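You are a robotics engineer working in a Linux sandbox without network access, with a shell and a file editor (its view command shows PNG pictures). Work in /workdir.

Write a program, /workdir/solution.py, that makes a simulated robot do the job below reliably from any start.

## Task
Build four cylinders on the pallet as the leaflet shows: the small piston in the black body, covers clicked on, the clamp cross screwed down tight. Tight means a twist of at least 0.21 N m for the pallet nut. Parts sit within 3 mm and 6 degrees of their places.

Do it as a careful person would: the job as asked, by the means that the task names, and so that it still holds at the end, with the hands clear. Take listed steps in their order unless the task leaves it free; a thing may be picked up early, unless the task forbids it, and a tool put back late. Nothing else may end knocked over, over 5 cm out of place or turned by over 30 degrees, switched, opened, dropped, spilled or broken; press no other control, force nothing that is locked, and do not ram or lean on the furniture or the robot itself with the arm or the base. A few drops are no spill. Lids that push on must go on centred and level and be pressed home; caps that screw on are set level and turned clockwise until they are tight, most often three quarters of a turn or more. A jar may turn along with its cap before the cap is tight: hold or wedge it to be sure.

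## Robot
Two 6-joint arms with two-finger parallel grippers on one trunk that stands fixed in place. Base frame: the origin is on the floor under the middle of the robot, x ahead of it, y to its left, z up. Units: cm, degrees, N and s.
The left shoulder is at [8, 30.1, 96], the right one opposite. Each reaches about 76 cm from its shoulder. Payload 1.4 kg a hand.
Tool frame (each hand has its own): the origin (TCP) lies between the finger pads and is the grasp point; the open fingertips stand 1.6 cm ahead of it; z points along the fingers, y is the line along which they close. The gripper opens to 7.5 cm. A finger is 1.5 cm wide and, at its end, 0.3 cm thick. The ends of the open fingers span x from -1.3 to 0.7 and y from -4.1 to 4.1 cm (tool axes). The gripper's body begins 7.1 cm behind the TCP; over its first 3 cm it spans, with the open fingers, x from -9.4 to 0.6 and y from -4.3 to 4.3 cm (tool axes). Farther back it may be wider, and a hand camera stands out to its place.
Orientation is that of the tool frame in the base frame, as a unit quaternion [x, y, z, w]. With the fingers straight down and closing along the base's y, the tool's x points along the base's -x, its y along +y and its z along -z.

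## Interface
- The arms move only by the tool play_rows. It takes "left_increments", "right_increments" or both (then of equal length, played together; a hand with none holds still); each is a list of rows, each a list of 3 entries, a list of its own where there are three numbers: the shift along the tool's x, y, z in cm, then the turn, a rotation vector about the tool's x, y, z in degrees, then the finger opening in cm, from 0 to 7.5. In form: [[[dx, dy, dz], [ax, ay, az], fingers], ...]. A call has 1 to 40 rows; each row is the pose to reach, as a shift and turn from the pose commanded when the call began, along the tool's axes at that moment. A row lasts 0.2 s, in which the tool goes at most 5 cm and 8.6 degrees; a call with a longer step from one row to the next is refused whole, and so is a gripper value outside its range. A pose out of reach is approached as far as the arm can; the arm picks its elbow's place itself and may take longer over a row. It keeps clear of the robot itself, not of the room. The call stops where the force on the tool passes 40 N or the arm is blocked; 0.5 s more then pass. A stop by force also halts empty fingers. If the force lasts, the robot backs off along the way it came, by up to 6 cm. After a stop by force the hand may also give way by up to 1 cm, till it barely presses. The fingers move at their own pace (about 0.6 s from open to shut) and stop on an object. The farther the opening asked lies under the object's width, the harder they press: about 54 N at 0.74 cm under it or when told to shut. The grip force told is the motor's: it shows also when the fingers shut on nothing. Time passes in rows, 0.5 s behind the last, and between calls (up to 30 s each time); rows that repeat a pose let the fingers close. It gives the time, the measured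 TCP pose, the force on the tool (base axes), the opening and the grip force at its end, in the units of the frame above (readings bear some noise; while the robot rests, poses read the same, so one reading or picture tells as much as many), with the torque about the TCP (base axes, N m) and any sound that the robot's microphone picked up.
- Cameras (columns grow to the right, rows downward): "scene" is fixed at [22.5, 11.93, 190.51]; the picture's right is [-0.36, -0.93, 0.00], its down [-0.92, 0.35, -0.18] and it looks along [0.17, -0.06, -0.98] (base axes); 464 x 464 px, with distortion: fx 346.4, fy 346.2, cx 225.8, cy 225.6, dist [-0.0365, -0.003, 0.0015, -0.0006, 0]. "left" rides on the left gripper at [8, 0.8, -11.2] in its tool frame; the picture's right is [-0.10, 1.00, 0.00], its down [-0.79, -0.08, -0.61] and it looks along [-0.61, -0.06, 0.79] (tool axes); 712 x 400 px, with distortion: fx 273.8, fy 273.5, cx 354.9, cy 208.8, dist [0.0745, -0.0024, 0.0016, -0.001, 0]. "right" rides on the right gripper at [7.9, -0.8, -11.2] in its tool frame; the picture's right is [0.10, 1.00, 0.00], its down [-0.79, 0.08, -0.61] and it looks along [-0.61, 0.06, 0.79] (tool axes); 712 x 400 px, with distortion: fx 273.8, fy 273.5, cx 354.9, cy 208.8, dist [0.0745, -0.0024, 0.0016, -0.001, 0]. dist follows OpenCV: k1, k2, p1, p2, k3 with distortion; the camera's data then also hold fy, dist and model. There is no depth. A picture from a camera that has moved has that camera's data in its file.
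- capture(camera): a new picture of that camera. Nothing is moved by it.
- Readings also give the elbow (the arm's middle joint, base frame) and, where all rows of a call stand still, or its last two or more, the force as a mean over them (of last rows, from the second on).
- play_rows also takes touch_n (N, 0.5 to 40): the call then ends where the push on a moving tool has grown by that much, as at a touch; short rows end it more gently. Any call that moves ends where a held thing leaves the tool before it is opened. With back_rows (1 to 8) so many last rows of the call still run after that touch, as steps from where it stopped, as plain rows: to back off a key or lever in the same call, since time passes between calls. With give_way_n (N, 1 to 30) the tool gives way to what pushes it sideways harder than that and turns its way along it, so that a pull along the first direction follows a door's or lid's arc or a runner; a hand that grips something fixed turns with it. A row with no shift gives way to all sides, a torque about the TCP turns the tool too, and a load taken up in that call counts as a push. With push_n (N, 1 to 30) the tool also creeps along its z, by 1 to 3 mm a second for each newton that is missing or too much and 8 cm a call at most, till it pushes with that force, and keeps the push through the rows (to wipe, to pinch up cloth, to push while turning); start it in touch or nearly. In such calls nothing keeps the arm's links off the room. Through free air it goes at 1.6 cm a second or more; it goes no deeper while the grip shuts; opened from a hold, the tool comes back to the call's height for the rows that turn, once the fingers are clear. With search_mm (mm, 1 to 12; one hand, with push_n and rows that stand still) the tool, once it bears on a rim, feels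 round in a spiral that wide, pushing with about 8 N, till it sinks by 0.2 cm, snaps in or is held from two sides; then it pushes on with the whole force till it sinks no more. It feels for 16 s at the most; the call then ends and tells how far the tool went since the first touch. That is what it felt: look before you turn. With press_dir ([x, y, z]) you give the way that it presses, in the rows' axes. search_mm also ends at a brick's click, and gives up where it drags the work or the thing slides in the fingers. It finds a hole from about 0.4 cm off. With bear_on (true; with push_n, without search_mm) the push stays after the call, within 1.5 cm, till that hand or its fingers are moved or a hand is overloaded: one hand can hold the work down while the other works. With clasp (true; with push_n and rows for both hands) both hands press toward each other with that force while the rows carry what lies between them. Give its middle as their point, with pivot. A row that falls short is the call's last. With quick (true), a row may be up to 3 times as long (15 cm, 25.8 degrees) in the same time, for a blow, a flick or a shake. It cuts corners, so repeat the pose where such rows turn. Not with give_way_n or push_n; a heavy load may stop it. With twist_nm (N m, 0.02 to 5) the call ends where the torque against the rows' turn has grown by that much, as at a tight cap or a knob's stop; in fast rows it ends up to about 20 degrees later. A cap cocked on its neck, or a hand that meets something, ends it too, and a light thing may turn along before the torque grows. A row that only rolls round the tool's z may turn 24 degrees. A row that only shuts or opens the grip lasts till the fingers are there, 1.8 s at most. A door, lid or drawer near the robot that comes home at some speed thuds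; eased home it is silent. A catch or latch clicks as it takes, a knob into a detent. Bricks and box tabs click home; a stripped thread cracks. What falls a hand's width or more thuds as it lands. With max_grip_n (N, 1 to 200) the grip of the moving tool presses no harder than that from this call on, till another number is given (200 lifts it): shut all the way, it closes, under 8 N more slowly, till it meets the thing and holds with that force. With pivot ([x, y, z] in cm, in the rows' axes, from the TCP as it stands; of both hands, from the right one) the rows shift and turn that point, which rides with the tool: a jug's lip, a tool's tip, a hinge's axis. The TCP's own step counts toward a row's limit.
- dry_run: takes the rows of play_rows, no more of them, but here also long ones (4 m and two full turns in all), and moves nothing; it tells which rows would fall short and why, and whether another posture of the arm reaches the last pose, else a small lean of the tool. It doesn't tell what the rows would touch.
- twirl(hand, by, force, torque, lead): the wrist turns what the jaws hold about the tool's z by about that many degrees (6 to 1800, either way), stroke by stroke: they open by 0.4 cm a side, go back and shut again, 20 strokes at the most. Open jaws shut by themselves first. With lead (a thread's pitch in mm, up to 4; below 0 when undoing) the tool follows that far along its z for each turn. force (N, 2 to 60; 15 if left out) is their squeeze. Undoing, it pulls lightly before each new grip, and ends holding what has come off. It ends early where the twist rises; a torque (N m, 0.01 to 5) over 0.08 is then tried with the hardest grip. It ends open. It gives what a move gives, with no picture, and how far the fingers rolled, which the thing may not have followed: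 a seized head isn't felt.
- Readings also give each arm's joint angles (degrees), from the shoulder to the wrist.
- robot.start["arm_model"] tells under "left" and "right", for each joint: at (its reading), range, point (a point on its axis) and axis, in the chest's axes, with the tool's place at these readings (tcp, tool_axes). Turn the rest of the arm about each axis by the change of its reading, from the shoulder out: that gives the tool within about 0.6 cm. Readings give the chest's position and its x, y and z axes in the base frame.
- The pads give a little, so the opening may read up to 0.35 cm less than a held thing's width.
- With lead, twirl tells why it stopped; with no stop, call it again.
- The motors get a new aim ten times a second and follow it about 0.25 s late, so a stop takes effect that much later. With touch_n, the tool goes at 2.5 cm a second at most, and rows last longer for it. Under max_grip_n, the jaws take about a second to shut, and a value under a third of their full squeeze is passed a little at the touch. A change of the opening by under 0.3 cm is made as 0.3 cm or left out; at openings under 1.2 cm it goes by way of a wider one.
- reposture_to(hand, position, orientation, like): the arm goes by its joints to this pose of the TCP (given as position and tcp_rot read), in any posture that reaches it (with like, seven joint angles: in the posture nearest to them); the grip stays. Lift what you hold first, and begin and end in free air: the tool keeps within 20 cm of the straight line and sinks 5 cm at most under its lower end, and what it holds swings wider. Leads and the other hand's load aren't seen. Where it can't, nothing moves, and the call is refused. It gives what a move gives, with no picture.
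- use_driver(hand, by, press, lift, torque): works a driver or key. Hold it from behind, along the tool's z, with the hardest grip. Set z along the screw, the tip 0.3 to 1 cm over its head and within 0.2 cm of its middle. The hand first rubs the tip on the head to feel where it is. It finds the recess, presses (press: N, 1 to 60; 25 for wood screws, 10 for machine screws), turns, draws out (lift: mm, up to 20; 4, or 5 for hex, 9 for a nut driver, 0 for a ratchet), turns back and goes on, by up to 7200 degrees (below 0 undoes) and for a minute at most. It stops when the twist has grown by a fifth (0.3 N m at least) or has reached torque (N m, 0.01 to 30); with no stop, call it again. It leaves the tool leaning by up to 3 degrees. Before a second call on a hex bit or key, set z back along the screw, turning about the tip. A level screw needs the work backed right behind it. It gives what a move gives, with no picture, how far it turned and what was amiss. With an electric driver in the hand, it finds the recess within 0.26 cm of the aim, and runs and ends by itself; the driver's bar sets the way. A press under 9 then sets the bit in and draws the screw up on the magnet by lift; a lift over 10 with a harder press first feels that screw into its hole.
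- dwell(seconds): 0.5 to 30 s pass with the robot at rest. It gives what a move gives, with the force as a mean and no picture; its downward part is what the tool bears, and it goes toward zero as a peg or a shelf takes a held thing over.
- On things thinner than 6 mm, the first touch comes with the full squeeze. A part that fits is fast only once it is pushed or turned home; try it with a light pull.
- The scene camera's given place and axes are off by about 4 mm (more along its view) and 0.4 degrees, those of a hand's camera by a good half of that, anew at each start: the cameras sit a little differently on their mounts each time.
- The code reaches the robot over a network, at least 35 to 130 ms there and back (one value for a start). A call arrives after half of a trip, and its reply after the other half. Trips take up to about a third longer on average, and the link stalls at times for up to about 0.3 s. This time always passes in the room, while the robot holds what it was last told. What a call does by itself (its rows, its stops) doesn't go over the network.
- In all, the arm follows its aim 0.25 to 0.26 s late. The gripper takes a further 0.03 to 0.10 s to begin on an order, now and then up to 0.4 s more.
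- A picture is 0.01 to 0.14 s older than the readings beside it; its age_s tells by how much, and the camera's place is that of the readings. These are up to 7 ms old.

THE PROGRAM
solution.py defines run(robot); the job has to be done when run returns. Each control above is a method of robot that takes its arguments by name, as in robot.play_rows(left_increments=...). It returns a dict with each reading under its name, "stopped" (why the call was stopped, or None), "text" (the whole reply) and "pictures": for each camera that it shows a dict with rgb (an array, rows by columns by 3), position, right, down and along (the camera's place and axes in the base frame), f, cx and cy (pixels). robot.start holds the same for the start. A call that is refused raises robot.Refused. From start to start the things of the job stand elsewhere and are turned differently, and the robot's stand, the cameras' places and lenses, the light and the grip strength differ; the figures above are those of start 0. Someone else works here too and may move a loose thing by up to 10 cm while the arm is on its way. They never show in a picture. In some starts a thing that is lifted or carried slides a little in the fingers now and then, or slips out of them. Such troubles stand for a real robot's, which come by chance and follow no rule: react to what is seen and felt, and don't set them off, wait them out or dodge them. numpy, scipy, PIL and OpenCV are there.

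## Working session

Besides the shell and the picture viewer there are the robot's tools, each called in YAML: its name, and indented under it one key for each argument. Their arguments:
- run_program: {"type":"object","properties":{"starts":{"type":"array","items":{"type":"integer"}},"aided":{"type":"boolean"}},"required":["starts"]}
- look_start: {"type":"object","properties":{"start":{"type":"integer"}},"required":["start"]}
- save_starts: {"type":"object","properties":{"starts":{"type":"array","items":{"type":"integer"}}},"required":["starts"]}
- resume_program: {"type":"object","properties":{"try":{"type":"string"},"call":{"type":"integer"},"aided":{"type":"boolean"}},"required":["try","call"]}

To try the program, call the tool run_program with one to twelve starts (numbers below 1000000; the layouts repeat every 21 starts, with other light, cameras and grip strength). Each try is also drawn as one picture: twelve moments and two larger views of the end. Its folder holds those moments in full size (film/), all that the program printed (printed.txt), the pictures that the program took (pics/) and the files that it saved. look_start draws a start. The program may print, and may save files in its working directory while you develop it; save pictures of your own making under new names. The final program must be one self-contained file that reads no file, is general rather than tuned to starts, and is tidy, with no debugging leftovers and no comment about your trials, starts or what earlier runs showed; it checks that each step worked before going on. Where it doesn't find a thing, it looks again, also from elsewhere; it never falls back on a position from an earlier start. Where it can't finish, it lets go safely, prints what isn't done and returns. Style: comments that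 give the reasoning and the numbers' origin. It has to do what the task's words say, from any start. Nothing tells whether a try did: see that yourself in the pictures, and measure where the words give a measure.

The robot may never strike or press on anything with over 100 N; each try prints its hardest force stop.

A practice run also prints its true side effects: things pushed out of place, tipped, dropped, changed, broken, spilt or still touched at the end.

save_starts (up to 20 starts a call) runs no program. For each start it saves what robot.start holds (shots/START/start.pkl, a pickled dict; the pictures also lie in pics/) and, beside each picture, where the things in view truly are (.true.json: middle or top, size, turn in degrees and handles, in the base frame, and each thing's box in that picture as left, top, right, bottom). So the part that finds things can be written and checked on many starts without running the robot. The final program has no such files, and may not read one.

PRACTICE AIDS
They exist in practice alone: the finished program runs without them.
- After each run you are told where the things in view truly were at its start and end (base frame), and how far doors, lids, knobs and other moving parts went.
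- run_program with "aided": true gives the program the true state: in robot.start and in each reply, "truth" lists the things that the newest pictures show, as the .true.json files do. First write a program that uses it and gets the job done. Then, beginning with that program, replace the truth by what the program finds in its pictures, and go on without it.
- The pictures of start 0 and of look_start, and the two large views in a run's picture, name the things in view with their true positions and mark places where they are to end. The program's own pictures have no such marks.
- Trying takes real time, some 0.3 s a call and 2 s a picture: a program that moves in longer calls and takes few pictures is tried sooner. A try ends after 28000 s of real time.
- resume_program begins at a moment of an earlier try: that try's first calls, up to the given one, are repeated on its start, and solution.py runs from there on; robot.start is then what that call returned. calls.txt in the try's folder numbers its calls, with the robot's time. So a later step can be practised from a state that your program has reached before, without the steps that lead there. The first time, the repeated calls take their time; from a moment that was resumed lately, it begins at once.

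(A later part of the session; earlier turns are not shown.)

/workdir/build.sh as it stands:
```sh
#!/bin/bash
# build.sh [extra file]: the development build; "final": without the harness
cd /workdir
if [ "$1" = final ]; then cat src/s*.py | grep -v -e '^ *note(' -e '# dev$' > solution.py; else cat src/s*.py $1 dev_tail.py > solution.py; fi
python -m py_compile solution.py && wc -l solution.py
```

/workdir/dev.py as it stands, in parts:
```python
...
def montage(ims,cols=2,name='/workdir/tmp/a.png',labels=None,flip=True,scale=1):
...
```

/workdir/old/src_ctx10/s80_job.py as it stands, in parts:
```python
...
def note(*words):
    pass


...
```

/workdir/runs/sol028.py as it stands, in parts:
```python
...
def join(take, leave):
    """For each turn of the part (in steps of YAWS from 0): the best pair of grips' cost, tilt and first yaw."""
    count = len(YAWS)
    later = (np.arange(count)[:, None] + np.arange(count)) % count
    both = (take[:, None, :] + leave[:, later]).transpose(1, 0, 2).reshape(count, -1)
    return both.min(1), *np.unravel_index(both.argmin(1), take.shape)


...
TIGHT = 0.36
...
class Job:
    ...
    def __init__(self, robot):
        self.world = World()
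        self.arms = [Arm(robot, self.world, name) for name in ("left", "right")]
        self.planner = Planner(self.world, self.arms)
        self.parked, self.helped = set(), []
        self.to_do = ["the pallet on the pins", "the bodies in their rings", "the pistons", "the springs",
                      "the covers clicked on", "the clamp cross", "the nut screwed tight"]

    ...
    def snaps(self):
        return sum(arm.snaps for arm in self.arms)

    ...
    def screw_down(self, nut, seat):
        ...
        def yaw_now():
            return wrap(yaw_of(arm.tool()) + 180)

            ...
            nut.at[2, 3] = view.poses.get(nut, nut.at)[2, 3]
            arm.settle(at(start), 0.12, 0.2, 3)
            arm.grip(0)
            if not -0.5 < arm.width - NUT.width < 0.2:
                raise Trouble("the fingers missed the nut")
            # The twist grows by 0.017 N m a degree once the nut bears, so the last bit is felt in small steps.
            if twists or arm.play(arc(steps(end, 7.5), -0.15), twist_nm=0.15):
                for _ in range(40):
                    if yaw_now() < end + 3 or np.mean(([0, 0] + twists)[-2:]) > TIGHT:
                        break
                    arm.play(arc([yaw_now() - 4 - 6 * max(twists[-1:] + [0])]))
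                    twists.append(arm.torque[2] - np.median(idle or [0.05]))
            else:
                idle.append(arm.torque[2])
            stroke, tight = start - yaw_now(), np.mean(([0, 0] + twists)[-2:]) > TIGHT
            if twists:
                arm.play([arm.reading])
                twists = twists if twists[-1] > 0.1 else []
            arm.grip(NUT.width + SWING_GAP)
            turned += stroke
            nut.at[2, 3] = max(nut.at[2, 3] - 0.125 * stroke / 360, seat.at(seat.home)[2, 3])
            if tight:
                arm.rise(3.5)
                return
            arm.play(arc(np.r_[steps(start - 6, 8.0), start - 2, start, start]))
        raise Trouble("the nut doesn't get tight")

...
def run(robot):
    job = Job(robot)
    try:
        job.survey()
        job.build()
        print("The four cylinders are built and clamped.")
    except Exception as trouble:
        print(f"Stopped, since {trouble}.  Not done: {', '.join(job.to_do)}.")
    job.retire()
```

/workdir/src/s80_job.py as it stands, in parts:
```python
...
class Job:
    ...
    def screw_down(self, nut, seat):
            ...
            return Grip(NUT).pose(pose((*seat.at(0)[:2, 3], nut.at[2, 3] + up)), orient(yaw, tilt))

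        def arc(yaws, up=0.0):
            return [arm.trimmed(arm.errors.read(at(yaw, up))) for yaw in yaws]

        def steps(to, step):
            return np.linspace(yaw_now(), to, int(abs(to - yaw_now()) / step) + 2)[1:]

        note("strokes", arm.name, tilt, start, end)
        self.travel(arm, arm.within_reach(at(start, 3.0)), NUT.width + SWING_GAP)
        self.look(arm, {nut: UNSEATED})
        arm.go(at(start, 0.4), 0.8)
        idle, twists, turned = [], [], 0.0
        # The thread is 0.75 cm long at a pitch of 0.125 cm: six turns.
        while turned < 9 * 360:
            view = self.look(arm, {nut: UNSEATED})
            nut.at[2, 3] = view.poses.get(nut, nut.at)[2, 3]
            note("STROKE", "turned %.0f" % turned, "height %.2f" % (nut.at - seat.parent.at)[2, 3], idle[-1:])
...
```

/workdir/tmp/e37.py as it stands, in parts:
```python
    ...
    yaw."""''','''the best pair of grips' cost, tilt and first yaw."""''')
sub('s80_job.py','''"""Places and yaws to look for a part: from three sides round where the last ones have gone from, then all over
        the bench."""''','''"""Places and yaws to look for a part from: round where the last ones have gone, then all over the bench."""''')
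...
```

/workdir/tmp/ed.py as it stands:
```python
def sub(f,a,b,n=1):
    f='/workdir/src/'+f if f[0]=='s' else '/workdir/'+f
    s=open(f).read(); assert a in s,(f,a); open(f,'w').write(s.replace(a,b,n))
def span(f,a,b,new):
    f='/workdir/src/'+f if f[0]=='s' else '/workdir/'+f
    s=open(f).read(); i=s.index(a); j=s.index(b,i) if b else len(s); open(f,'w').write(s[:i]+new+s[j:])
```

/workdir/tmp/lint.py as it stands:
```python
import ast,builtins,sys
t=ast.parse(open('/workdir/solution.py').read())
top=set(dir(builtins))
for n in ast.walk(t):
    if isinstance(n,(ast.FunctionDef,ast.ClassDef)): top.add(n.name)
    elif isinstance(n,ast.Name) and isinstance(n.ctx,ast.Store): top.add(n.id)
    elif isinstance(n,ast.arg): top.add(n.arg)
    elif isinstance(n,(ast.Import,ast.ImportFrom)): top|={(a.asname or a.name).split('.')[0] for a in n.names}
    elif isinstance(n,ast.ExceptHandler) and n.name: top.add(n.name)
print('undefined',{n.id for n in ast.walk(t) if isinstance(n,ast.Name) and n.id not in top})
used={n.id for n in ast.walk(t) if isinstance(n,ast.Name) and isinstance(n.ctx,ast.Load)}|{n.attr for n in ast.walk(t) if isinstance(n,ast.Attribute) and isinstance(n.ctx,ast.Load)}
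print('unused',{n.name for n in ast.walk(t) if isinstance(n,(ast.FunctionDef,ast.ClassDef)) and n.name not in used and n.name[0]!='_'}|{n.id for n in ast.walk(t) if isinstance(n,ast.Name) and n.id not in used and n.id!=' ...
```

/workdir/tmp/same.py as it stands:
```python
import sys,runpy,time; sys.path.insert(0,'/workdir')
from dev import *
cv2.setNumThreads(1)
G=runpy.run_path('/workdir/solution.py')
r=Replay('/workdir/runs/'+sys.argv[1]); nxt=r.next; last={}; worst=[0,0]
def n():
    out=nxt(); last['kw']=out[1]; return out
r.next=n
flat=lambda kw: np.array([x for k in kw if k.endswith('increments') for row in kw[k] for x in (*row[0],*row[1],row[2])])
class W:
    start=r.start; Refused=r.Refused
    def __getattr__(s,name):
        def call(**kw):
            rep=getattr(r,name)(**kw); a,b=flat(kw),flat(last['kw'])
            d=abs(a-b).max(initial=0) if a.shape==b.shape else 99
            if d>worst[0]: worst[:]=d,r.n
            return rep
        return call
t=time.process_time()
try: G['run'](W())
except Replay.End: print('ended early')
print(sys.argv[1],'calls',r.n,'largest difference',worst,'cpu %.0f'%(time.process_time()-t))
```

```bash
cd /workdir && cat > tmp/e38.py <<'EOF'
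from ed import *
sub('s80_job.py','''        note("strokes", arm.name, tilt, start, end)
''','''        def twist():
            """The mean of the last two readings, since each bears the joints' friction."""
            return np.mean(([0, 0] + twists)[-2:])

        note("strokes", arm.name, tilt, start, end)
''')
sub('s80_job.py','if yaw_now() < end + 3 or np.mean(([0, 0] + twists)[-2:]) > TIGHT:','if yaw_now() < end + 3 or twist() > TIGHT:')
sub('s80_job.py','stroke, tight = start - yaw_now(), np.mean(([0, 0] + twists)[-2:]) > TIGHT','stroke, self.twist = start - yaw_now(), twist()')
sub('s80_job.py','            if tight:\n','            if self.twist > TIGHT:\n')
sub('s80_job.py','self.parked, self.helped = set(), []','self.parked, self.helped, self.twist = set(), [], 0.0')
sub('s80_job.py','print("The four cylinders are built and clamped.")','print(f"The four cylinders are built: {job.snaps()} clicks were heard, and the nut took {job.twist:.2f} N m.")')
EOF
cd tmp && python e38.py && cd .. && ./build.sh final && python tmp/lint.py; awk 'length>120{print NR": "$0}' solution.py; export OMP_NUM_THREADS=1 OPENBLAS_NUM_THREADS=1; python tmp/same.py 027_start81 & python tmp/same.py 027_start85; wait; cp solution.py runs/sol028.py
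```

```text
2759 solution.py
undefined set()
unused {'run'}
The four cylinders are built: 4 clicks were heard, and the nut took 0.39 N m.
027_start85 calls 771 largest difference [0, 0] cpu 66
The four cylinders are built: 4 clicks were heard, and the nut took 0.38 N m.
027_start81 calls 773 largest difference [0, 0] cpu 74
```

run_program:
  starts: [2100,2101,2102,2103,2104,2105,2106,2107,2108,2109,2110,2111]

```text
start 2100: the program ran to its end; ended at 965 s after 724 calls; force stops 0; side effects: none; picture: runs/028_start2100/film.png
truly, at the start (base frame, cm): cylinder pallet middle [58.7, 44.2, 78.0], turned 17.0 degrees; cylinder body middle [35.8, 37.7, 75.6], turned -153.0 degrees; large piston middle [51.9, -32.7, 76.3], turned -146.0 degrees; return spring middle [36.0, -24.6, 74.8], turned -107.0 degrees; cylinder body middle [61.1, 28.0, 75.6], turned -14.0 degrees; small piston middle [44.5, -23.7, 76.3], turned 100.0 degrees; return spring middle [64.9, -19.4, 74.8], turned -88.0 degrees; cylinder body middle [29.3, 57.8, 75.6], turned -97.0 degrees; large piston middle [46.4, -9.7, 76.3], turned -125.0 degrees; return spring middle [40.2, -27.4, 74.8], turned 115.0 degrees; cylinder body middle [44.1, 53.0, 75.6], turned -168.0 degrees; large piston middle [39.6, -18.5, 76.3], turned 65.0 degrees; return spring middle [29.2, -23.9, 74.8], turned 2.0 degrees; clamp cross middle [54.8, -15.8, 75.1], turned -177.0 degrees; cylinder cover middle [44.1, 28.6, 74.7], turned 111.0 degrees; cylinder cover middle [55.9, -0.4, 74.7], turned 9.0 degrees
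truly, at the end (base frame, cm): cylinder pallet middle [51.5, 12.0, 79.0], turned -90.0 degrees; cylinder body middle [48.1, 8.6, 77.4], turned -166.0 degrees; large piston middle [48.1, 15.4, 78.5], turned -95.0 degrees; cylinder body middle [54.8, 8.5, 77.4], turned -39.0 degrees; small piston middle [54.8, 8.5, 78.5], turned 129.0 degrees; cylinder body middle [48.2, 15.4, 77.4], turned -172.0 degrees; large piston middle [54.9, 15.3, 78.5], turned -95.0 degrees; cylinder body middle [54.9, 15.3, 77.4], turned -180.0 degrees; large piston middle [48.0, 8.6, 78.5], turned 92.0 degrees; clamp cross middle [51.4, 12.0, 81.1], turned 179.0 degrees; cylinder cover middle [48.2, 15.4, 79.2], turned 90.0 degrees; cylinder cover middle [48.1, 8.6, 79.2], turned -32.0 degrees; cylinder cover middle [54.9, 15.3, 79.2], turned -34.0 degrees; cylinder cover middle [54.8, 8.5, 79.2], turned -4.0 degrees; pallet nut middle [51.5, 12.0, 83.5], turned 87.0 degrees; yellow patch lead middle [34.0, 73.0, 74.3]
The four cylinders are built: 4 clicks were heard, and the nut took 0.41 N m.

start 2101: the program ran to its end; ended at 912 s after 768 calls; force stops 0; side effects: none; picture: runs/028_start2101/film.png
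truly, at the start (base frame, cm): cylinder pallet middle [56.9, 26.0, 78.0], turned 94.0 degrees; cylinder body middle [44.6, 35.3, 75.6], turned 94.0 degrees; large piston middle [42.3, -32.3, 76.3], turned -118.0 degrees; return spring middle [33.7, -32.3, 74.8], turned 137.0 degrees; cylinder body middle [43.4, 22.6, 75.6], turned 54.0 degrees; small piston middle [41.3, 14.1, 76.3], turned 121.0 degrees; return spring middle [46.9, -0.9, 74.8], turned 4.0 degrees; cylinder body middle [62.5, 38.6, 75.6], turned 81.0 degrees; large piston middle [52.2, -42.8, 76.3], turned -156.0 degrees; return spring middle [39.6, -27.8, 74.8], turned 13.0 degrees; cylinder body middle [68.3, 4.4, 75.6], turned -68.0 degrees; large piston middle [44.3, -41.1, 76.3], turned -149.0 degrees; return spring middle [38.2, -35.4, 74.8], turned -87.0 degrees; clamp cross middle [62.0, -24.1, 75.1], turned -141.0 degrees; cylinder cover middle [49.8, 41.8, 74.7], turned 107.0 degrees; cylinder cover middle [43.0, -7.4, 74.7], turned -166.0 degrees
truly, at the end (base frame, cm): cylinder pallet middle [56.5, 2.0, 79.0], turned -90.0 degrees; cylinder body middle [53.1, -1.4, 77.4], turned 84.0 degrees; large piston middle [53.3, 5.6, 78.1], turned -59.0 degrees; return spring middle [33.7, -32.3, 74.8], turned 137.0 degrees; cylinder body middle [59.8, -1.4, 77.4], turned 74.0 degrees; small piston middle [59.8, -1.4, 78.5], turned 100.0 degrees; return spring middle [46.9, -0.9, 74.8], turned 4.0 degrees; cylinder body middle [56.4, 6.9, 78.2], turned 179.0 degrees; large piston middle [60.0, 5.4, 78.5], turned -97.0 degrees; return spring middle [39.6, -27.8, 74.8], turned 13.0 degrees; cylinder body middle [60.0, 5.4, 77.4], turned -104.0 degrees; large piston middle [49.2, 12.5,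 74.9], turned 127.0 degrees; return spring middle [38.2, -35.4, 74.8], turned -87.0 degrees; clamp cross middle [62.0, -24.1, 75.1], turned -141.0 degrees; cylinder cover middle [49.8, 41.8, 74.7], turned 107.0 degrees; cylinder cover middle [43.0, -7.4, 74.7], turned -166.0 degrees
Stopped, since no large piston is within reach.  Not done: the pistons, the springs, the covers clicked on, the clamp cross, the nut screwed tight.

start 2102: the program ran to its end; ended at 1054 s after 829 calls; force stops 2, the hardest at 40 N; side effects: none; picture: runs/028_start2102/film.png
truly, at the start (base frame, cm): cylinder pallet middle [69.1, 33.3, 78.0], turned -127.0 degrees; cylinder body middle [43.2, 20.2, 75.6], turned -144.0 degrees; large piston middle [57.0, 10.3, 76.3], turned 115.0 degrees; return spring middle [37.9, -35.3, 74.8], turned 71.0 degrees; cylinder body middle [50.1, 15.5, 75.6], turned 178.0 degrees; small piston middle [52.0, -41.9, 76.3], turned 39.0 degrees; return spring middle [44.4, -39.7, 74.8], turned 51.0 degrees; cylinder body middle [41.0, 29.8, 75.6], turned -64.0 degrees; large piston middle [40.2, -28.3, 76.3], turned -42.0 degrees; return spring middle [60.7, -37.6, 74.8], turned 150.0 degrees; cylinder body middle [36.2, 38.0, 75.6], turned -64.0 degrees; large piston middle [36.3, -43.2, 76.3], turned -120.0 degrees; return spring middle [72.9, -35.6, 74.8], turned 137.0 degrees; clamp cross middle [59.3, -23.6, 75.1], turned 100.0 degrees; cylinder cover middle [42.0, -6.1, 74.7], turned 91.0 degrees; cylinder cover middle [63.8, 18.7, 74.7], turned -95.0 degrees
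truly, at the end (base frame, cm): cylinder pallet middle [56.5, -3.0, 79.0], turned -90.0 degrees; cylinder body middle [53.1, -6.3, 77.4], turned -180.0 degrees; large piston middle [53.1, 0.5, 78.5], turned 99.0 degrees; cylinder body middle [59.8, -6.4, 77.4], turned -153.0 degrees; small piston middle [59.9, -6.4, 78.5], turned 79.0 degrees; cylinder body middle [53.2, 0.5, 77.4], turned -99.0 degrees; large piston middle [53.1, -6.3, 78.5], turned -23.0 degrees; cylinder body middle [59.9, 0.4, 77.4], turned -168.0 degrees; large piston middle [59.9, 0.5, 78.5], turned -59.0 degrees; clamp cross middle [56.5, -3.0, 81.1], turned 90.0 degrees; cylinder cover middle [59.8, -6.4, 79.2], turned 72.0 degrees; cylinder cover middle [53.1, -6.3, 79.2], turned -100.0 degrees; cylinder cover middle [53.2, 0.5, 79.2], turned -136.0 degrees; cylinder cover middle [59.9, 0.4, 79.2], turned 135.0 degrees; pallet nut middle [56.5, -3.0, 83.5], turned -89.0 degrees; yellow patch lead middle [39.0, 58.0, 74.3]
The four cylinders are built: 4 clicks were heard, and the nut took 0.38 N m.

start 2103: the program ran to its end; ended at 896 s after 707 calls; force stops 0; side effects: none; picture: runs/028_start2103/film.png
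truly, at the start (base frame, cm): cylinder pallet middle [49.6, 34.1, 78.0], turned -9.0 degrees; cylinder body middle [60.1, 12.2, 75.6], turned -116.0 degrees; large piston middle [47.1, -28.7, 76.3], turned 154.0 degrees; return spring middle [61.0, 0.8, 74.8], turned -91.0 degrees; cylinder body middle [29.0, -12.3, 75.6], turned -146.0 degrees; small piston middle [30.1, -1.4, 76.3], turned 165.0 degrees; return spring middle [41.4, -28.2, 74.8], turned -150.0 degrees; cylinder body middle [32.6, 15.9, 75.6], turned 112.0 degrees; large piston middle [32.6, -20.7, 76.3], turned 96.0 degrees; return spring middle [37.4, 1.8, 74.8], turned 152.0 degrees; cylinder body middle [31.2, 8.2, 75.6], turned 74.0 degrees; large piston middle [37.5, 7.3, 76.3], turned -46.0 degrees; return spring middle [24.8, -18.7, 74.8], turned 63.0 degrees; clamp cross middle [44.5, -17.7, 75.1], turned -113.0 degrees; cylinder cover middle [22.9, 1.0, 74.7], turned 106.0 degrees; cylinder cover middle [33.7, 34.1, 74.7], turned -118.0 degrees
truly, at the end (base frame, cm): cylinder pallet middle [46.5, 2.0, 79.0], turned -90.0 degrees; cylinder body middle [43.1, -1.5, 77.4], turned -96.0 degrees; large piston middle [43.2, 5.3, 78.5], turned -162.0 degrees; cylinder body middle [49.8, -1.5, 77.4], turned -115.0 degrees; small piston middle [49.8, -1.5, 78.5], turned 149.0 degrees; cylinder body middle [43.2, 5.3, 77.4], turned 106.0 degrees; large piston middle [43.1, -1.5, 78.5], turned 110.0 degrees; cylinder body middle [50.0, 5.3, 77.4], turned 123.0 degrees; large piston middle [50.0, 5.4, 78.5], turned -40.0 degrees; clamp cross middle [46.5, 1.9, 81.1], turned -91.0 degrees; cylinder cover middle [43.2, 5.3, 79.2], turned 126.0 degrees; cylinder cover middle [49.8, -1.5,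 79.2], turned -160.0 degrees; cylinder cover middle [50.0, 5.3, 79.2], turned 34.0 degrees; cylinder cover middle [43.1, -1.5, 79.2], turned 113.0 degrees; pallet nut middle [46.5, 2.0, 83.5], turned -85.0 degrees; yellow patch lead middle [29.0, 63.0, 74.3]
The four cylinders are built: 4 clicks were heard, and the nut took 0.39 N m.

start 2104: the program ran to its end; ended at 473 s after 312 calls; force stops 0; side effects: none; picture: runs/028_start2104/film.png
truly, at the start (base frame, cm): cylinder pallet middle [60.0, 34.8, 78.0], turned 105.0 degrees; cylinder body middle [61.7, 53.5, 75.6], turned 37.0 degrees; large piston middle [71.9, -19.1, 76.3], turned -19.0 degrees; return spring middle [36.9, 23.5, 74.8], turned 81.0 degrees; cylinder body middle [39.5, 44.6, 75.6], turned -10.0 degrees; small piston middle [47.6, -6.1, 76.3], turned 97.0 degrees; return spring middle [39.8, -8.6, 74.8], turned -121.0 degrees; cylinder body middle [46.3, 36.1, 75.6], turned -79.0 degrees; large piston middle [38.7, 5.5, 76.3], turned -28.0 degrees; return spring middle [45.5, -20.3, 74.8], turned -109.0 degrees; cylinder body middle [50.3, 51.4, 75.6], turned 64.0 degrees; large piston middle [34.2, -8.7, 76.3], turned -50.0 degrees; return spring middle [54.7, -29.4, 74.8], turned -83.0 degrees; clamp cross middle [61.6, -6.7, 75.1], turned -115.0 degrees; cylinder cover middle [41.2, 16.5, 74.7], turned -50.0 degrees; cylinder cover middle [35.8, 35.8, 74.7], turned -121.0 degrees
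truly, at the end (base frame, cm): cylinder pallet middle [56.5, 12.0, 79.0], turned -90.0 degrees; cylinder body middle [61.7, 53.5, 75.6], turned 37.0 degrees; large piston middle [71.9, -19.1, 76.3], turned -19.0 degrees; cylinder body middle [59.8, 8.6, 77.4], turned -70.0 degrees; small piston middle [47.6, -6.1, 76.3], turned 97.0 degrees; return spring middle [39.8, -8.6, 74.8], turned -121.0 degrees; cylinder body middle [46.7, 36.1, 76.0], turned -49.0 degrees; large piston middle [38.7, 5.5, 76.3], turned -28.0 degrees; return spring middle [45.5, -20.3, 74.8], turned -109.0 degrees; cylinder body middle [59.8, 15.3, 77.4], turned 59.0 degrees; large piston middle [34.2, -8.7, 76.3], turned -50.0 degrees; return spring middle [54.7, -29.4, 74.8], turned -83.0 degrees; clamp cross middle [61.6, -6.7, 75.1], turned -115.0 degrees; cylinder cover middle [41.2, 16.5, 74.7], turned -50.0 degrees; cylinder cover middle [35.8, 35.8, 74.7], turned -121.0 degrees; cylinder cover middle [45.0, 1.2, 74.7], turned -4.0 degrees
Stopped, since the silver body doesn't stay in its place.  Not done: the bodies in their rings, the pistons, the springs, the covers clicked on, the clamp cross, the nut screwed tight.

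start 2105: the program ran to its end; ended at 984 s after 758 calls; force stops 0; side effects: none; picture: runs/028_start2105/film.png
truly, at the start (base frame, cm): cylinder pallet middle [62.8, 30.2, 78.0], turned -93.0 degrees; cylinder body middle [43.0, 9.0, 75.6], turned -168.0 degrees; large piston middle [80.3, -23.0, 76.3], turned 167.0 degrees; return spring middle [51.4, -11.7, 74.8], turned 166.0 degrees; cylinder body middle [44.0, 41.7, 75.6], turned 100.0 degrees; small piston middle [41.5, -33.7, 76.3], turned -50.0 degrees; return spring middle [49.6, -38.1, 74.8], turned -84.0 degrees; cylinder body middle [49.0, 31.3, 75.6], turned -161.0 degrees; large piston middle [49.1, -32.0, 76.3], turned -17.0 degrees; return spring middle [37.4, 16.5, 74.8], turned -87.0 degrees; cylinder body middle [42.7, 49.7, 75.6], turned 81.0 degrees; large piston middle [36.8, -19.8, 76.3], turned -5.0 degrees; return spring middle [59.5, -30.0, 74.8], turned 145.0 degrees; clamp cross middle [63.8, -15.3, 75.1], turned 96.0 degrees; cylinder cover middle [43.1, 18.9, 74.7], turned -4.0 degrees; cylinder cover middle [34.8, 21.3, 74.7], turned 10.0 degrees
truly, at the end (base frame, cm): cylinder pallet middle [56.5, 7.0, 79.0], turned -90.0 degrees; cylinder body middle [53.1, 3.6, 77.4], turned -179.0 degrees; large piston middle [53.2, 3.5, 78.5], turned -166.0 degrees; cylinder body middle [59.9, 3.5, 77.4], turned 38.0 degrees; cylinder body middle [53.2, 10.3, 77.4], turned 169.0 degrees; large piston middle [53.2, 10.3, 78.5], turned 25.0 degrees; cylinder body middle [60.0, 10.3, 77.4], turned -24.0 degrees; large piston middle [60.0, 10.3, 78.5], turned 31.0 degrees; clamp cross middle [56.5, 6.9, 81.1], turned 89.0 degrees; cylinder cover middle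 [53.1, 3.6, 79.2], turned 10.0 degrees; cylinder cover middle [53.2, 10.3, 79.2], turned 6.0 degrees; cylinder cover middle [60.0, 10.3, 79.2], turned 150.0 degrees; cylinder cover middle [59.9, 3.5, 79.2], turned -38.0 degrees; pallet nut middle [56.5, 7.0, 83.5], turned 114.0 degrees; yellow patch lead middle [39.0, 68.0, 74.3]; green patch lead middle [47.2, 68.0, 74.3]
The four cylinders are built: 4 clicks were heard, and the nut took 0.41 N m.

start 2106: the program ran to its end; ended at 959 s after 736 calls; force stops 0; side effects: none; picture: runs/028_start2106/film.png
truly, at the start (base frame, cm): cylinder pallet middle [67.1, 43.3, 78.0], turned 161.0 degrees; cylinder body middle [37.7, 55.0, 75.6], turned -166.0 degrees; large piston middle [47.6, -2.9, 76.3], turned -51.0 degrees; return spring middle [34.7, 16.7, 74.8], turned 40.0 degrees; cylinder body middle [68.9, 21.6, 75.6], turned 153.0 degrees; small piston middle [40.7, 4.3, 76.3], turned 150.0 degrees; return spring middle [39.0, -19.7, 74.8], turned -147.0 degrees; cylinder body middle [49.0, 30.0, 75.6], turned 13.0 degrees; large piston middle [34.7, -22.3, 76.3], turned 171.0 degrees; return spring middle [45.5, -11.6, 74.8], turned 48.0 degrees; cylinder body middle [42.6, 29.3, 75.6], turned -94.0 degrees; large piston middle [33.9, -6.1, 76.3], turned 109.0 degrees; return spring middle [35.1, 3.1, 74.8], turned -85.0 degrees; clamp cross middle [58.0, -7.4, 75.1], turned 124.0 degrees; cylinder cover middle [34.1, 21.9, 74.7], turned 91.0 degrees; cylinder cover middle [42.3, 10.3, 74.7], turned -84.0 degrees
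truly, at the end (base frame, cm): cylinder pallet middle [56.5, 12.0, 79.0], turned -90.0 degrees; cylinder body middle [53.1, 8.5, 77.4], turned 153.0 degrees; large piston middle [59.9, 15.3, 78.5], turned -34.0 degrees; cylinder body middle [59.8, 8.5, 77.4], turned 139.0 degrees; cylinder body middle [53.1, 15.3, 77.4], turned -6.0 degrees; large piston middle [53.1, 8.5, 78.5], turned -154.0 degrees; cylinder body middle [60.0, 15.3, 77.4], turned -77.0 degrees; large piston middle [53.1, 15.3, 78.5], turned 145.0 degrees; clamp cross middle [56.5, 11.9, 81.1], turned 180.0 degrees; cylinder cover middle [60.0, 15.3, 79.2], turned 109.0 degrees; cylinder cover middle [59.8, 8.5, 79.2], turned -80.0 degrees; cylinder cover middle [53.1, 15.3, 79.2], turned -71.0 degrees; cylinder cover middle [53.1, 8.5, 79.2], turned -177.0 degrees; pallet nut middle [56.5, 12.0, 83.5], turned 53.0 degrees; yellow patch lead middle [39.0, 73.0, 74.3]; green patch lead middle [47.2, 73.0, 74.3]
The four cylinders are built: 4 clicks were heard, and the nut took 0.39 N m.

start 2107: the program ran to its end; ended at 886 s after 716 calls; force stops 0; side effects: none; picture: runs/028_start2107/film.png
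truly, at the start (base frame, cm): cylinder pallet middle [56.5, 42.2, 78.0], turned -127.0 degrees; cylinder body middle [31.7, 29.3, 75.6], turned 3.0 degrees; large piston middle [59.5, 18.9, 76.3], turned 126.0 degrees; return spring middle [34.1, -29.1, 74.8], turned 52.0 degrees; cylinder body middle [34.4, 2.1, 75.6], turned -156.0 degrees; small piston middle [35.7, -22.1, 76.3], turned -52.0 degrees; return spring middle [38.7, 10.2, 74.8], turned 67.0 degrees; cylinder body middle [40.7, 34.7, 75.6], turned -87.0 degrees; large piston middle [38.9, -6.4, 76.3], turned 121.0 degrees; return spring middle [51.5, -24.9, 74.8], turned -20.0 degrees; cylinder body middle [42.9, 23.3, 75.6], turned -78.0 degrees; large piston middle [49.1, -17.6, 76.3], turned 101.0 degrees; return spring middle [29.2, -17.3, 74.8], turned 170.0 degrees; clamp cross middle [58.7, -12.2, 75.1], turned 164.0 degrees; cylinder cover middle [42.0, 45.9, 74.7], turned -47.0 degrees; cylinder cover middle [29.9, 22.8, 74.7], turned 149.0 degrees
truly, at the end (base frame, cm): cylinder pallet middle [51.5, 7.0, 79.0], turned -90.0 degrees; cylinder body middle [48.0, 3.7, 77.4], turned 41.0 degrees; large piston middle [48.1, 10.5, 78.5], turned 111.0 degrees; cylinder body middle [54.9, 3.6, 77.4], turned -142.0 degrees; large piston middle [54.9, 10.4, 78.5], turned 151.0 degrees; cylinder body middle [54.9, 10.4, 77.4], turned -50.0 degrees; large piston middle [48.0, 3.7, 78.5], turned 125.0 degrees; clamp cross middle [51.5, 7.0, 81.1], turned 180.0 degrees; cylinder cover middle [54.9, 10.4, 79.2], turned -66.0 degrees; cylinder cover middle [48.1, 10.5, 79.2], turned 169.0 degrees; cylinder cover middle [54.9, 3.6, 79.2], turned 3.0 degrees; cylinder cover middle [48.0, 3.7,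 79.2], turned -31.0 degrees; pallet nut middle [51.5, 7.0, 83.5], turned -6.0 degrees; green patch lead middle [42.2, 68.0, 74.3]; green patch lead middle [50.4, 68.0, 74.3]; green patch lead middle [58.6, 68.0, 74.3]
The four cylinders are built: 4 clicks were heard, and the nut took 0.37 N m.

start 2108: the program ran to its end; ended at 924 s after 722 calls; force stops 0; side effects: none; picture: runs/028_start2108/film.png
truly, at the start (base frame, cm): cylinder pallet middle [54.5, 32.6, 78.0], turned -105.0 degrees; cylinder body middle [30.9, 44.7, 75.6], turned 163.0 degrees; large piston middle [39.4, -37.1, 76.3], turned -146.0 degrees; return spring middle [28.2, -15.9, 74.8], turned -2.0 degrees; cylinder body middle [35.5, 35.2, 75.6], turned -165.0 degrees; small piston middle [41.9, -5.6, 76.3], turned 43.0 degrees; return spring middle [65.3, -27.9, 74.8], turned 154.0 degrees; cylinder body middle [37.4, 48.1, 75.6], turned 105.0 degrees; large piston middle [60.8, -7.1, 76.3], turned 20.0 degrees; return spring middle [33.9, -4.4, 74.8], turned -34.0 degrees; cylinder body middle [34.8, 1.4, 75.6], turned -79.0 degrees; large piston middle [39.4, -28.1, 76.3], turned 31.0 degrees; return spring middle [27.6, -9.2, 74.8], turned 107.0 degrees; clamp cross middle [55.1, -17.1, 75.1], turned 95.0 degrees; cylinder cover middle [30.3, 18.4, 74.7], turned 136.0 degrees; cylinder cover middle [36.9, -13.2, 74.7], turned -103.0 degrees
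truly, at the end (base frame, cm): cylinder pallet middle [51.5, 7.0, 79.0], turned -90.0 degrees; cylinder body middle [48.0, 3.5, 77.4], turned 113.0 degrees; large piston middle [48.1, 10.3, 78.5], turned -91.0 degrees; cylinder body middle [54.8, 3.6, 77.4], turned 157.0 degrees; small piston middle [54.8, 3.5, 78.5], turned 56.0 degrees; cylinder body middle [48.1, 10.3, 77.4], turned 51.0 degrees; large piston middle [48.0, 3.5, 78.5], turned 42.0 degrees; cylinder body middle [54.9, 10.4, 77.4], turned -15.0 degrees; large piston middle [54.9, 10.4, 78.5], turned 71.0 degrees; clamp cross middle [51.5, 7.0, 81.1], turned 90.0 degrees; cylinder cover middle [48.0, 3.5, 79.2], turned 110.0 degrees; cylinder cover middle [54.9, 10.4, 79.2], turned -48.0 degrees; cylinder cover middle [48.1, 10.3, 79.2], turned -149.0 degrees; cylinder cover middle [54.8, 3.6, 79.2], turned 10.0 degrees; pallet nut middle [51.5, 7.0, 83.5], turned 100.0 degrees; yellow patch lead middle [34.0, 68.0, 74.3]
The four cylinders are built: 4 clicks were heard, and the nut took 0.39 N m.

start 2109: the program ran to its end; ended at 954 s after 743 calls; force stops 0; side effects: none; picture: runs/028_start2109/film.png
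truly, at the start (base frame, cm): cylinder pallet middle [58.7, 32.4, 78.0], turned -105.0 degrees; cylinder body middle [46.5, 32.3, 75.6], turned 9.0 degrees; large piston middle [67.4, -8.0, 76.3], turned 90.0 degrees; return spring middle [51.4, -23.0, 74.8], turned -9.0 degrees; cylinder body middle [44.5, 2.1, 75.6], turned -87.0 degrees; small piston middle [34.8, -40.8, 76.3], turned -67.0 degrees; return spring middle [56.9, -39.8, 74.8], turned -92.0 degrees; cylinder body middle [63.2, 16.7, 75.6], turned 27.0 degrees; large piston middle [39.0, -10.9, 76.3], turned 128.0 degrees; return spring middle [38.6, -24.8, 74.8], turned 60.0 degrees; cylinder body middle [69.6, 0.0, 75.6], turned 175.0 degrees; large piston middle [36.6, -34.5, 76.3], turned 157.0 degrees; return spring middle [34.1, -26.1, 74.8], turned -163.0 degrees; clamp cross middle [63.3, -24.6, 75.1], turned 173.0 degrees; cylinder cover middle [34.7, 5.8, 74.7], turned 31.0 degrees; cylinder cover middle [45.2, 9.6, 74.7], turned 36.0 degrees
truly, at the end (base frame, cm): cylinder pallet middle [56.5, -3.0, 79.0], turned -90.0 degrees; cylinder body middle [59.9, 0.3, 77.4], turned -65.0 degrees; large piston middle [53.2, 0.3, 78.5], turned 97.0 degrees; cylinder body middle [59.9, -6.4, 77.4], turned -51.0 degrees; small piston middle [59.9, -6.4, 78.5], turned -22.0 degrees; cylinder body middle [53.2, 0.3, 77.4], turned 10.0 degrees; large piston middle [60.0, 0.3, 78.5], turned 147.0 degrees; cylinder body middle [53.1, -6.4, 77.4], turned -177.0 degrees; large piston middle [53.2, -6.5, 78.5], turned -167.0 degrees; clamp cross middle [56.6, -3.0, 81.1], turned 179.0 degrees; cylinder cover middle [59.9, 0.3, 79.2], turned 11.0 degrees; cylinder cover middle [59.9, -6.4, 79.2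], turned 36.0 degrees; cylinder cover middle [53.2, 0.3, 79.2], turned 61.0 degrees; cylinder cover middle [53.1, -6.4, 79.2], turned 14.0 degrees; pallet nut middle [56.5, -3.0, 83.5], turned 146.0 degrees; yellow patch lead middle [39.0, 58.0, 74.3]
The four cylinders are built: 4 clicks were heard, and the nut took 0.38 N m.

start 2110: the program ran to its end; ended at 1129 s after 919 calls; force stops 0; side effects: none; picture: runs/028_start2110/film.png
truly, at the start (base frame, cm): cylinder pallet middle [70.5, 33.0, 78.0], turned -17.0 degrees; cylinder body middle [34.4, 8.7, 75.6], turned -46.0 degrees; large piston middle [67.0, -1.0, 76.3], turned 6.0 degrees; return spring middle [63.9, -36.5, 74.8], turned -4.0 degrees; cylinder body middle [42.8, -2.0, 75.6], turned 53.0 degrees; small piston middle [50.3, -20.0, 76.3], turned 29.0 degrees; return spring middle [48.7, -36.0, 74.8], turned 88.0 degrees; cylinder body middle [37.1, 21.1, 75.6], turned -83.0 degrees; large piston middle [39.9, -38.5, 76.3], turned -34.0 degrees; return spring middle [31.5, -11.7, 74.8], turned 162.0 degrees; cylinder body middle [60.9, 18.6, 75.6], turned -39.0 degrees; large piston middle [48.5, -42.5, 76.3], turned 25.0 degrees; return spring middle [38.0, -22.1, 74.8], turned -165.0 degrees; clamp cross middle [62.3, -23.4, 75.1], turned -63.0 degrees; cylinder cover middle [53.6, 21.4, 74.7], turned 101.0 degrees; cylinder cover middle [36.5, -29.1, 74.7], turned 59.0 degrees
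truly, at the end (base frame, cm): cylinder pallet middle [56.5, -3.0, 79.0], turned -90.0 degrees; cylinder body middle [60.0, 0.3, 77.4], turned -86.0 degrees; large piston middle [53.1, -6.4, 78.5], turned 1.0 degrees; cylinder body middle [59.9, -6.5, 77.4], turned 86.0 degrees; small piston middle [59.9, -6.5, 78.5], turned 42.0 degrees; cylinder body middle [53.1, 0.4, 77.4], turned -99.0 degrees; large piston middle [60.0, 0.3, 78.5], turned 24.0 degrees; cylinder body middle [53.1, -6.4, 77.4], turned -33.0 degrees; large piston middle [53.1, 0.4, 78.5], turned 69.0 degrees; clamp cross middle [56.5, -3.1, 81.1], turned -2.0 degrees; cylinder cover middle [60.0, 0.3, 79.2], turned 48.0 degrees; cylinder cover middle [59.9, -6.5, 79.2], turned 100.0 degrees; cylinder cover middle [53.1, 0.4, 79.2], turned 51.0 degrees; cylinder cover middle [53.1, -6.4, 79.2], turned -149.0 degrees; pallet nut middle [56.5, -3.0, 83.5], turned 76.0 degrees; green patch lead middle [47.2, 58.0, 74.3]
The four cylinders are built: 4 clicks were heard, and the nut took 0.41 N m.

start 2111: the program ran to its end; ended at 958 s after 767 calls; force stops 0; side effects: none; picture: runs/028_start2111/film.png
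truly, at the start (base frame, cm): cylinder pallet middle [56.7, 20.2, 78.0], turned -85.0 degrees; cylinder body middle [58.8, 34.7, 75.6], turned 11.0 degrees; large piston middle [57.3, 8.7, 76.3], turned -3.0 degrees; return spring middle [37.9, -47.9, 74.8], turned 140.0 degrees; cylinder body middle [37.1, 0.2, 75.6], turned 163.0 degrees; small piston middle [44.9, -34.9, 76.3], turned 90.0 degrees; return spring middle [65.1, 1.4, 74.8], turned -42.0 degrees; cylinder body middle [32.6, 13.4, 75.6], turned -37.0 degrees; large piston middle [39.7, -43.2, 76.3], turned 124.0 degrees; return spring middle [33.4, -18.4, 74.8], turned 95.0 degrees; cylinder body middle [43.0, 31.5, 75.6], turned 122.0 degrees; large piston middle [42.4, 12.3, 76.3], turned 34.0 degrees; return spring middle [56.8, -43.3, 74.8], turned -118.0 degrees; clamp cross middle [57.6, -22.0, 75.1], turned 88.0 degrees; cylinder cover middle [34.5, -8.4, 74.7], turned 129.0 degrees; cylinder cover middle [34.1, 27.5, 74.7], turned 170.0 degrees
truly, at the end (base frame, cm): cylinder pallet middle [51.5, -3.0, 79.0], turned -90.0 degrees; cylinder body middle [55.0, 0.4, 77.4], turned -78.0 degrees; large piston middle [48.1, -6.3, 78.5], turned -28.0 degrees; cylinder body middle [54.8, -6.4, 77.4], turned 96.0 degrees; small piston middle [54.9, -6.4, 78.5], turned 118.0 degrees; return spring middle [48.0, -6.3, 77.7], turned -53.0 degrees; cylinder body middle [48.1, 0.5, 77.4], turned -42.0 degrees; large piston middle [48.2, 0.5, 78.5], turned 179.0 degrees; cylinder body middle [48.1, -6.3, 77.4], turned 117.0 degrees; large piston middle [55.0, 0.5, 78.5], turned 27.0 degrees; clamp cross middle [51.5, -3.0, 81.1], turned 90.0 degrees; cylinder cover middle [48.1, -6.3, 79.2],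 turned 119.0 degrees; cylinder cover middle [48.1, 0.5, 79.2], turned 140.0 degrees; cylinder cover middle [54.8, -6.4, 79.2], turned -60.0 degrees; cylinder cover middle [55.0, 0.4, 79.2], turned 177.0 degrees; pallet nut middle [51.5, -3.0, 83.5], turned -160.0 degrees
The four cylinders are built: 4 clicks were heard, and the nut took 0.46 N m.
```

View /workdir/runs/028_start2104/film.png

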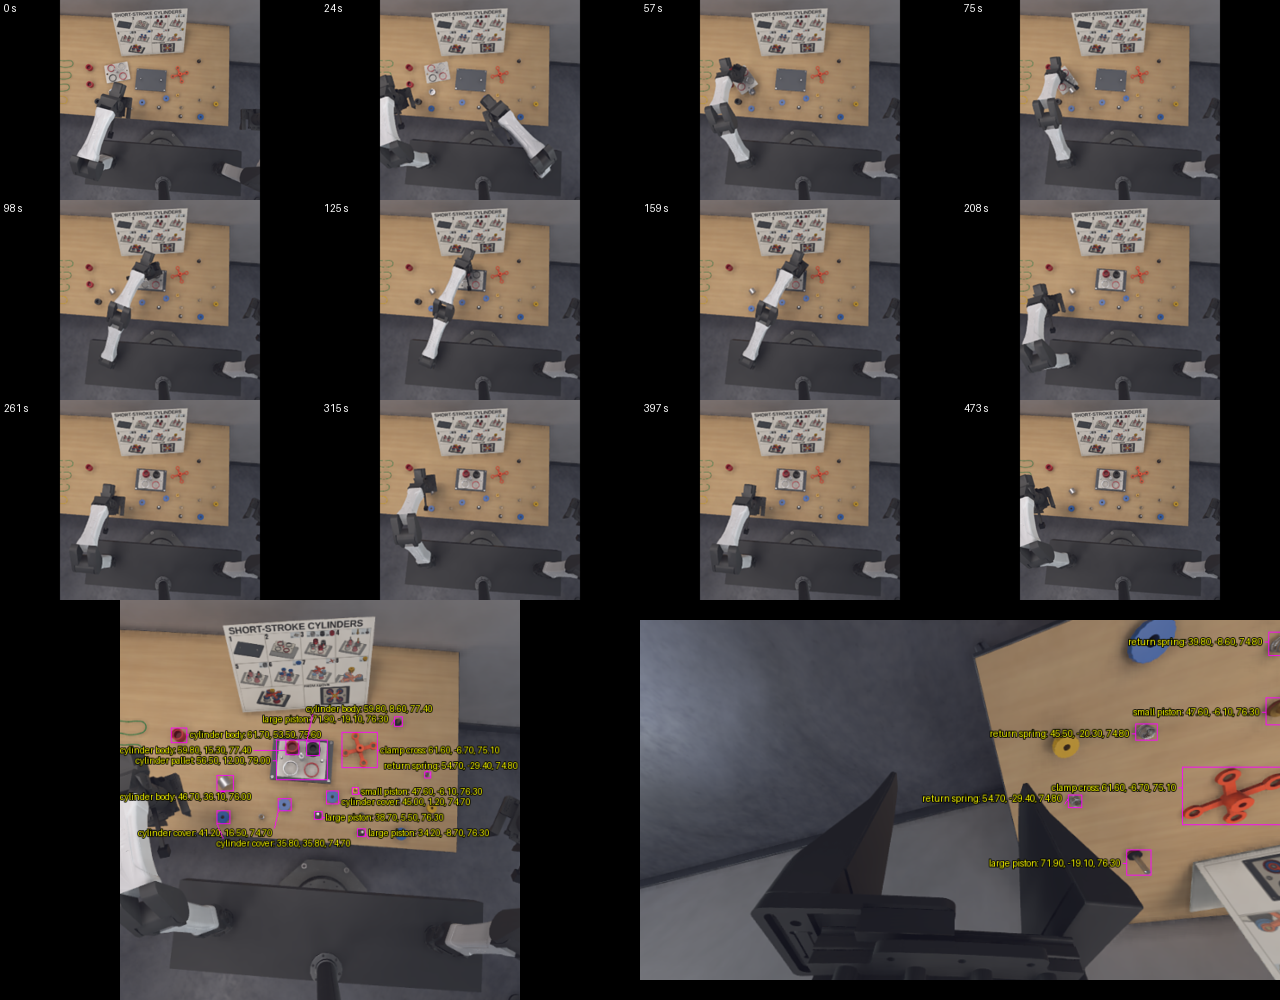

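```bash
cd /workdir; ls runs/028_start2104 runs/028_start2104/film; ls runs/028_start2104/pics | head -8; ls runs/028_start2104/pics | wc -l; cat runs/028_start2104/pics/$(ls runs/028_start2104/pics | grep json | tail -1)
```

```text
runs/028_start2104:
calls.txt
film
film.png
pics
printed.txt
solution.py

runs/028_start2104/film:
00_0s.png
01_24s.png
02_57s.png
03_75s.png
04_98s.png
05_125s.png
06_159s.png
07_208s.png
08_261s.png
09_315s.png
10_397s.png
11_473s.png
000_left.json
000_left.png
000_right.json
000_right.png
000_scene.json
000_scene.png
005_left.json
005_left.png
284
{"position": [35.48, 35.68, 89.39], "right": [-0.093, 0.9957, 0.0029], "down": [0.5196, 0.0461, 0.8531], "along": [0.8493, 0.0809, -0.5216], "f": 273.8, "cx": 354.9, "cy": 208.8, "fy": 273.5, "dist": [0.0745, -0.0024, 0.0016, -0.001, 0], "model": "radial", "age_s": 0.043}
```

```bash
cd /workdir && python - <<'EOF'
import cv2,glob,numpy as np,dev
fs=sorted(glob.glob('runs/028_start2104/pics/*left.png'))
ns=[f.split('/')[-1][:3] for f in fs]
print(' '.join(ns[:50]))
calls={l.split()[0]:l.split()[1] for l in open('runs/028_start2104/calls.txt')}
sel=[f for f,n in zip(fs,ns) if 44<=int(n)<=110]
print([(f.split('/')[-1][:3],calls.get(str(int(f.split('/')[-1][:3])))) for f in sel])
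EOF
```

```text
000 005 006 008 009 011 012 015 016 018 019 021 022 048 049 053 054 058 059 062 063 070 071 074 075 078 079 084 085 088 091 103 106 110 114 116 120 124 128 138 141 147 155 158 161 169 171 174 176 178
[('048', '49.9'), ('049', '51.1'), ('053', '57.0'), ('054', '57.1'), ('058', '61.3'), ('059', '62.3'), ('062', '64.4'), ('063', '69.2'), ('070', '74.0'), ('071', '75.1'), ('074', '76.6'), ('075', '82.4'), ('078', '85.0'), ('079', '85.2'), ('084', '94.2'), ('085', '95.5'), ('088', '98.3'), ('091', '106.6'), ('103', '119.7'), ('106', '122.2'), ('110', '126.2')]
```

```bash
cd /workdir && python - <<'EOF'
import cv2,dev
ns=['048','054','059','062','063','071','074','075','079','085']
dev.montage([cv2.imread(f'runs/028_start2104/pics/{n}_left.png')[:,:,::-1] for n in ns],2,labels=ns,scale=0.85)
EOF
```

```text
(no output)
```

View /workdir/tmp/a.png

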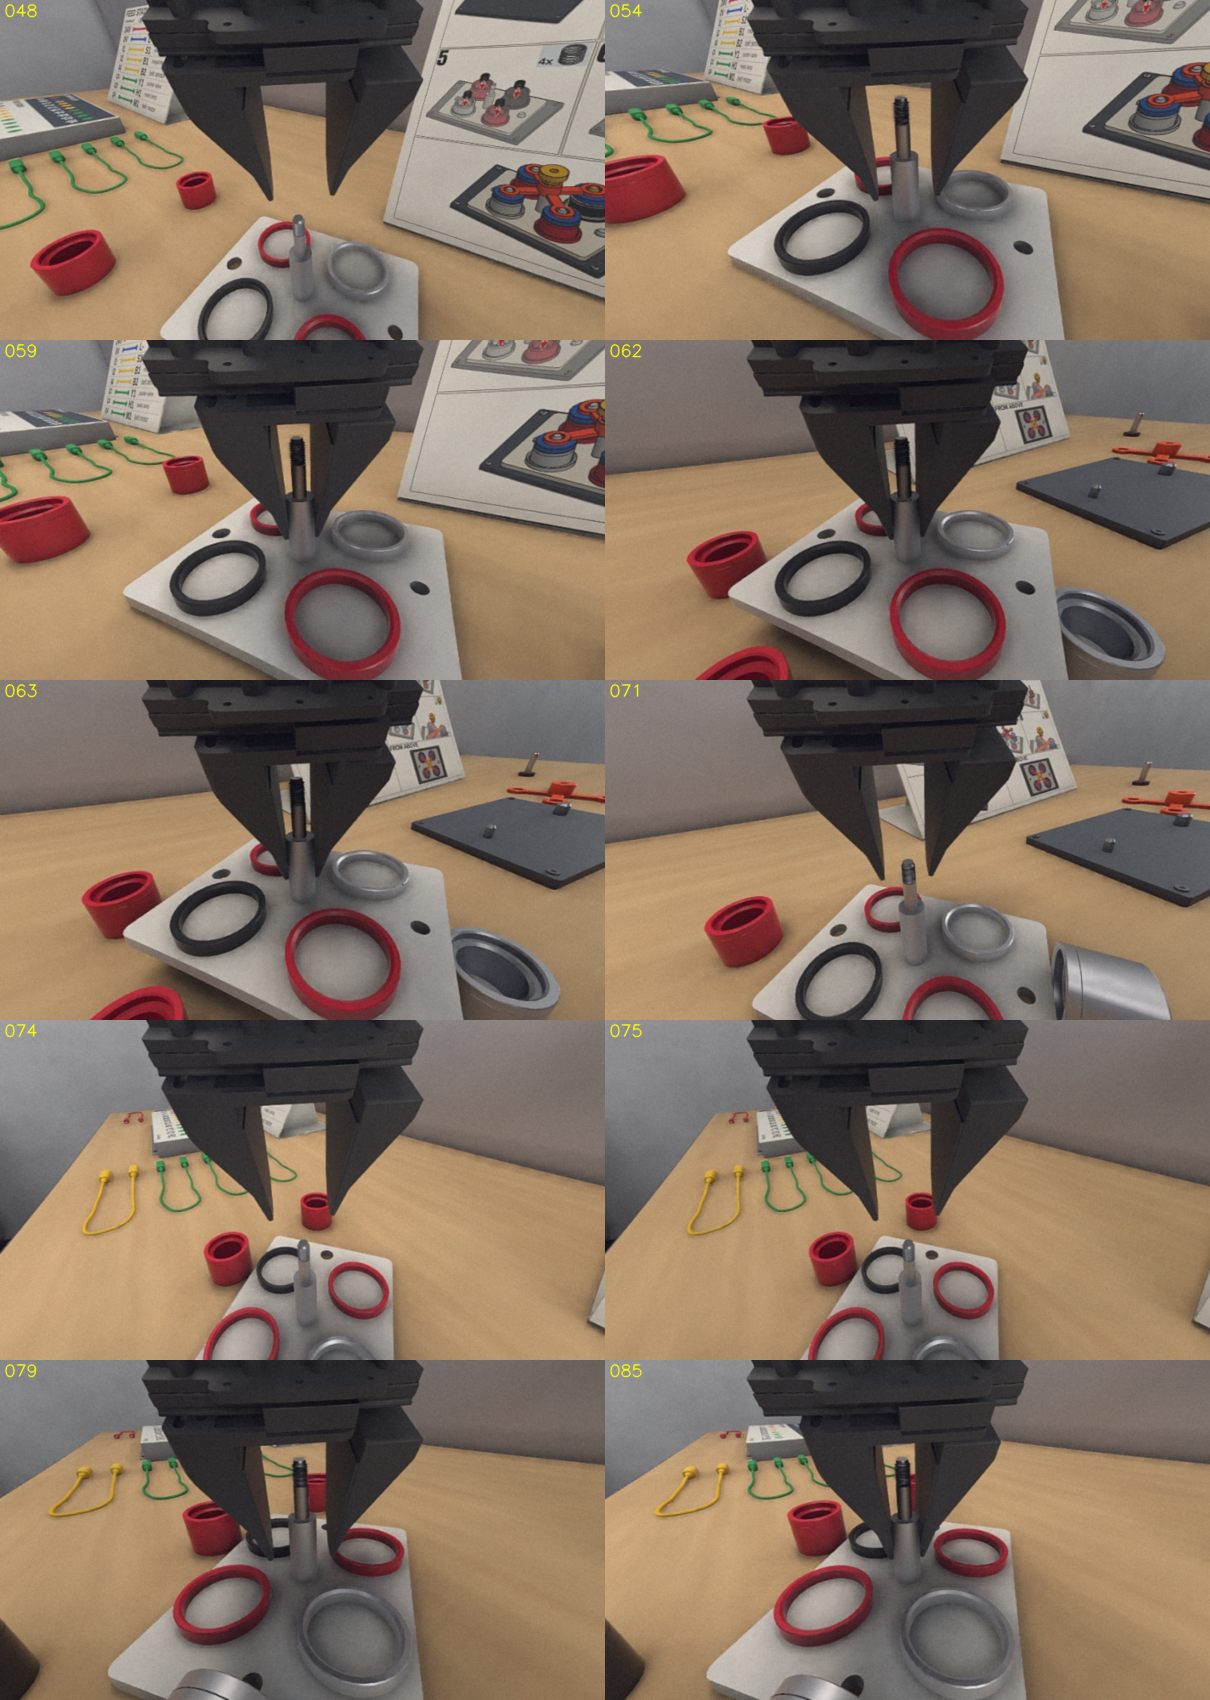

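```bash
cd /workdir && ./build.sh && cp solution.py runs/sol029.py
```

```text
2879 solution.py
```

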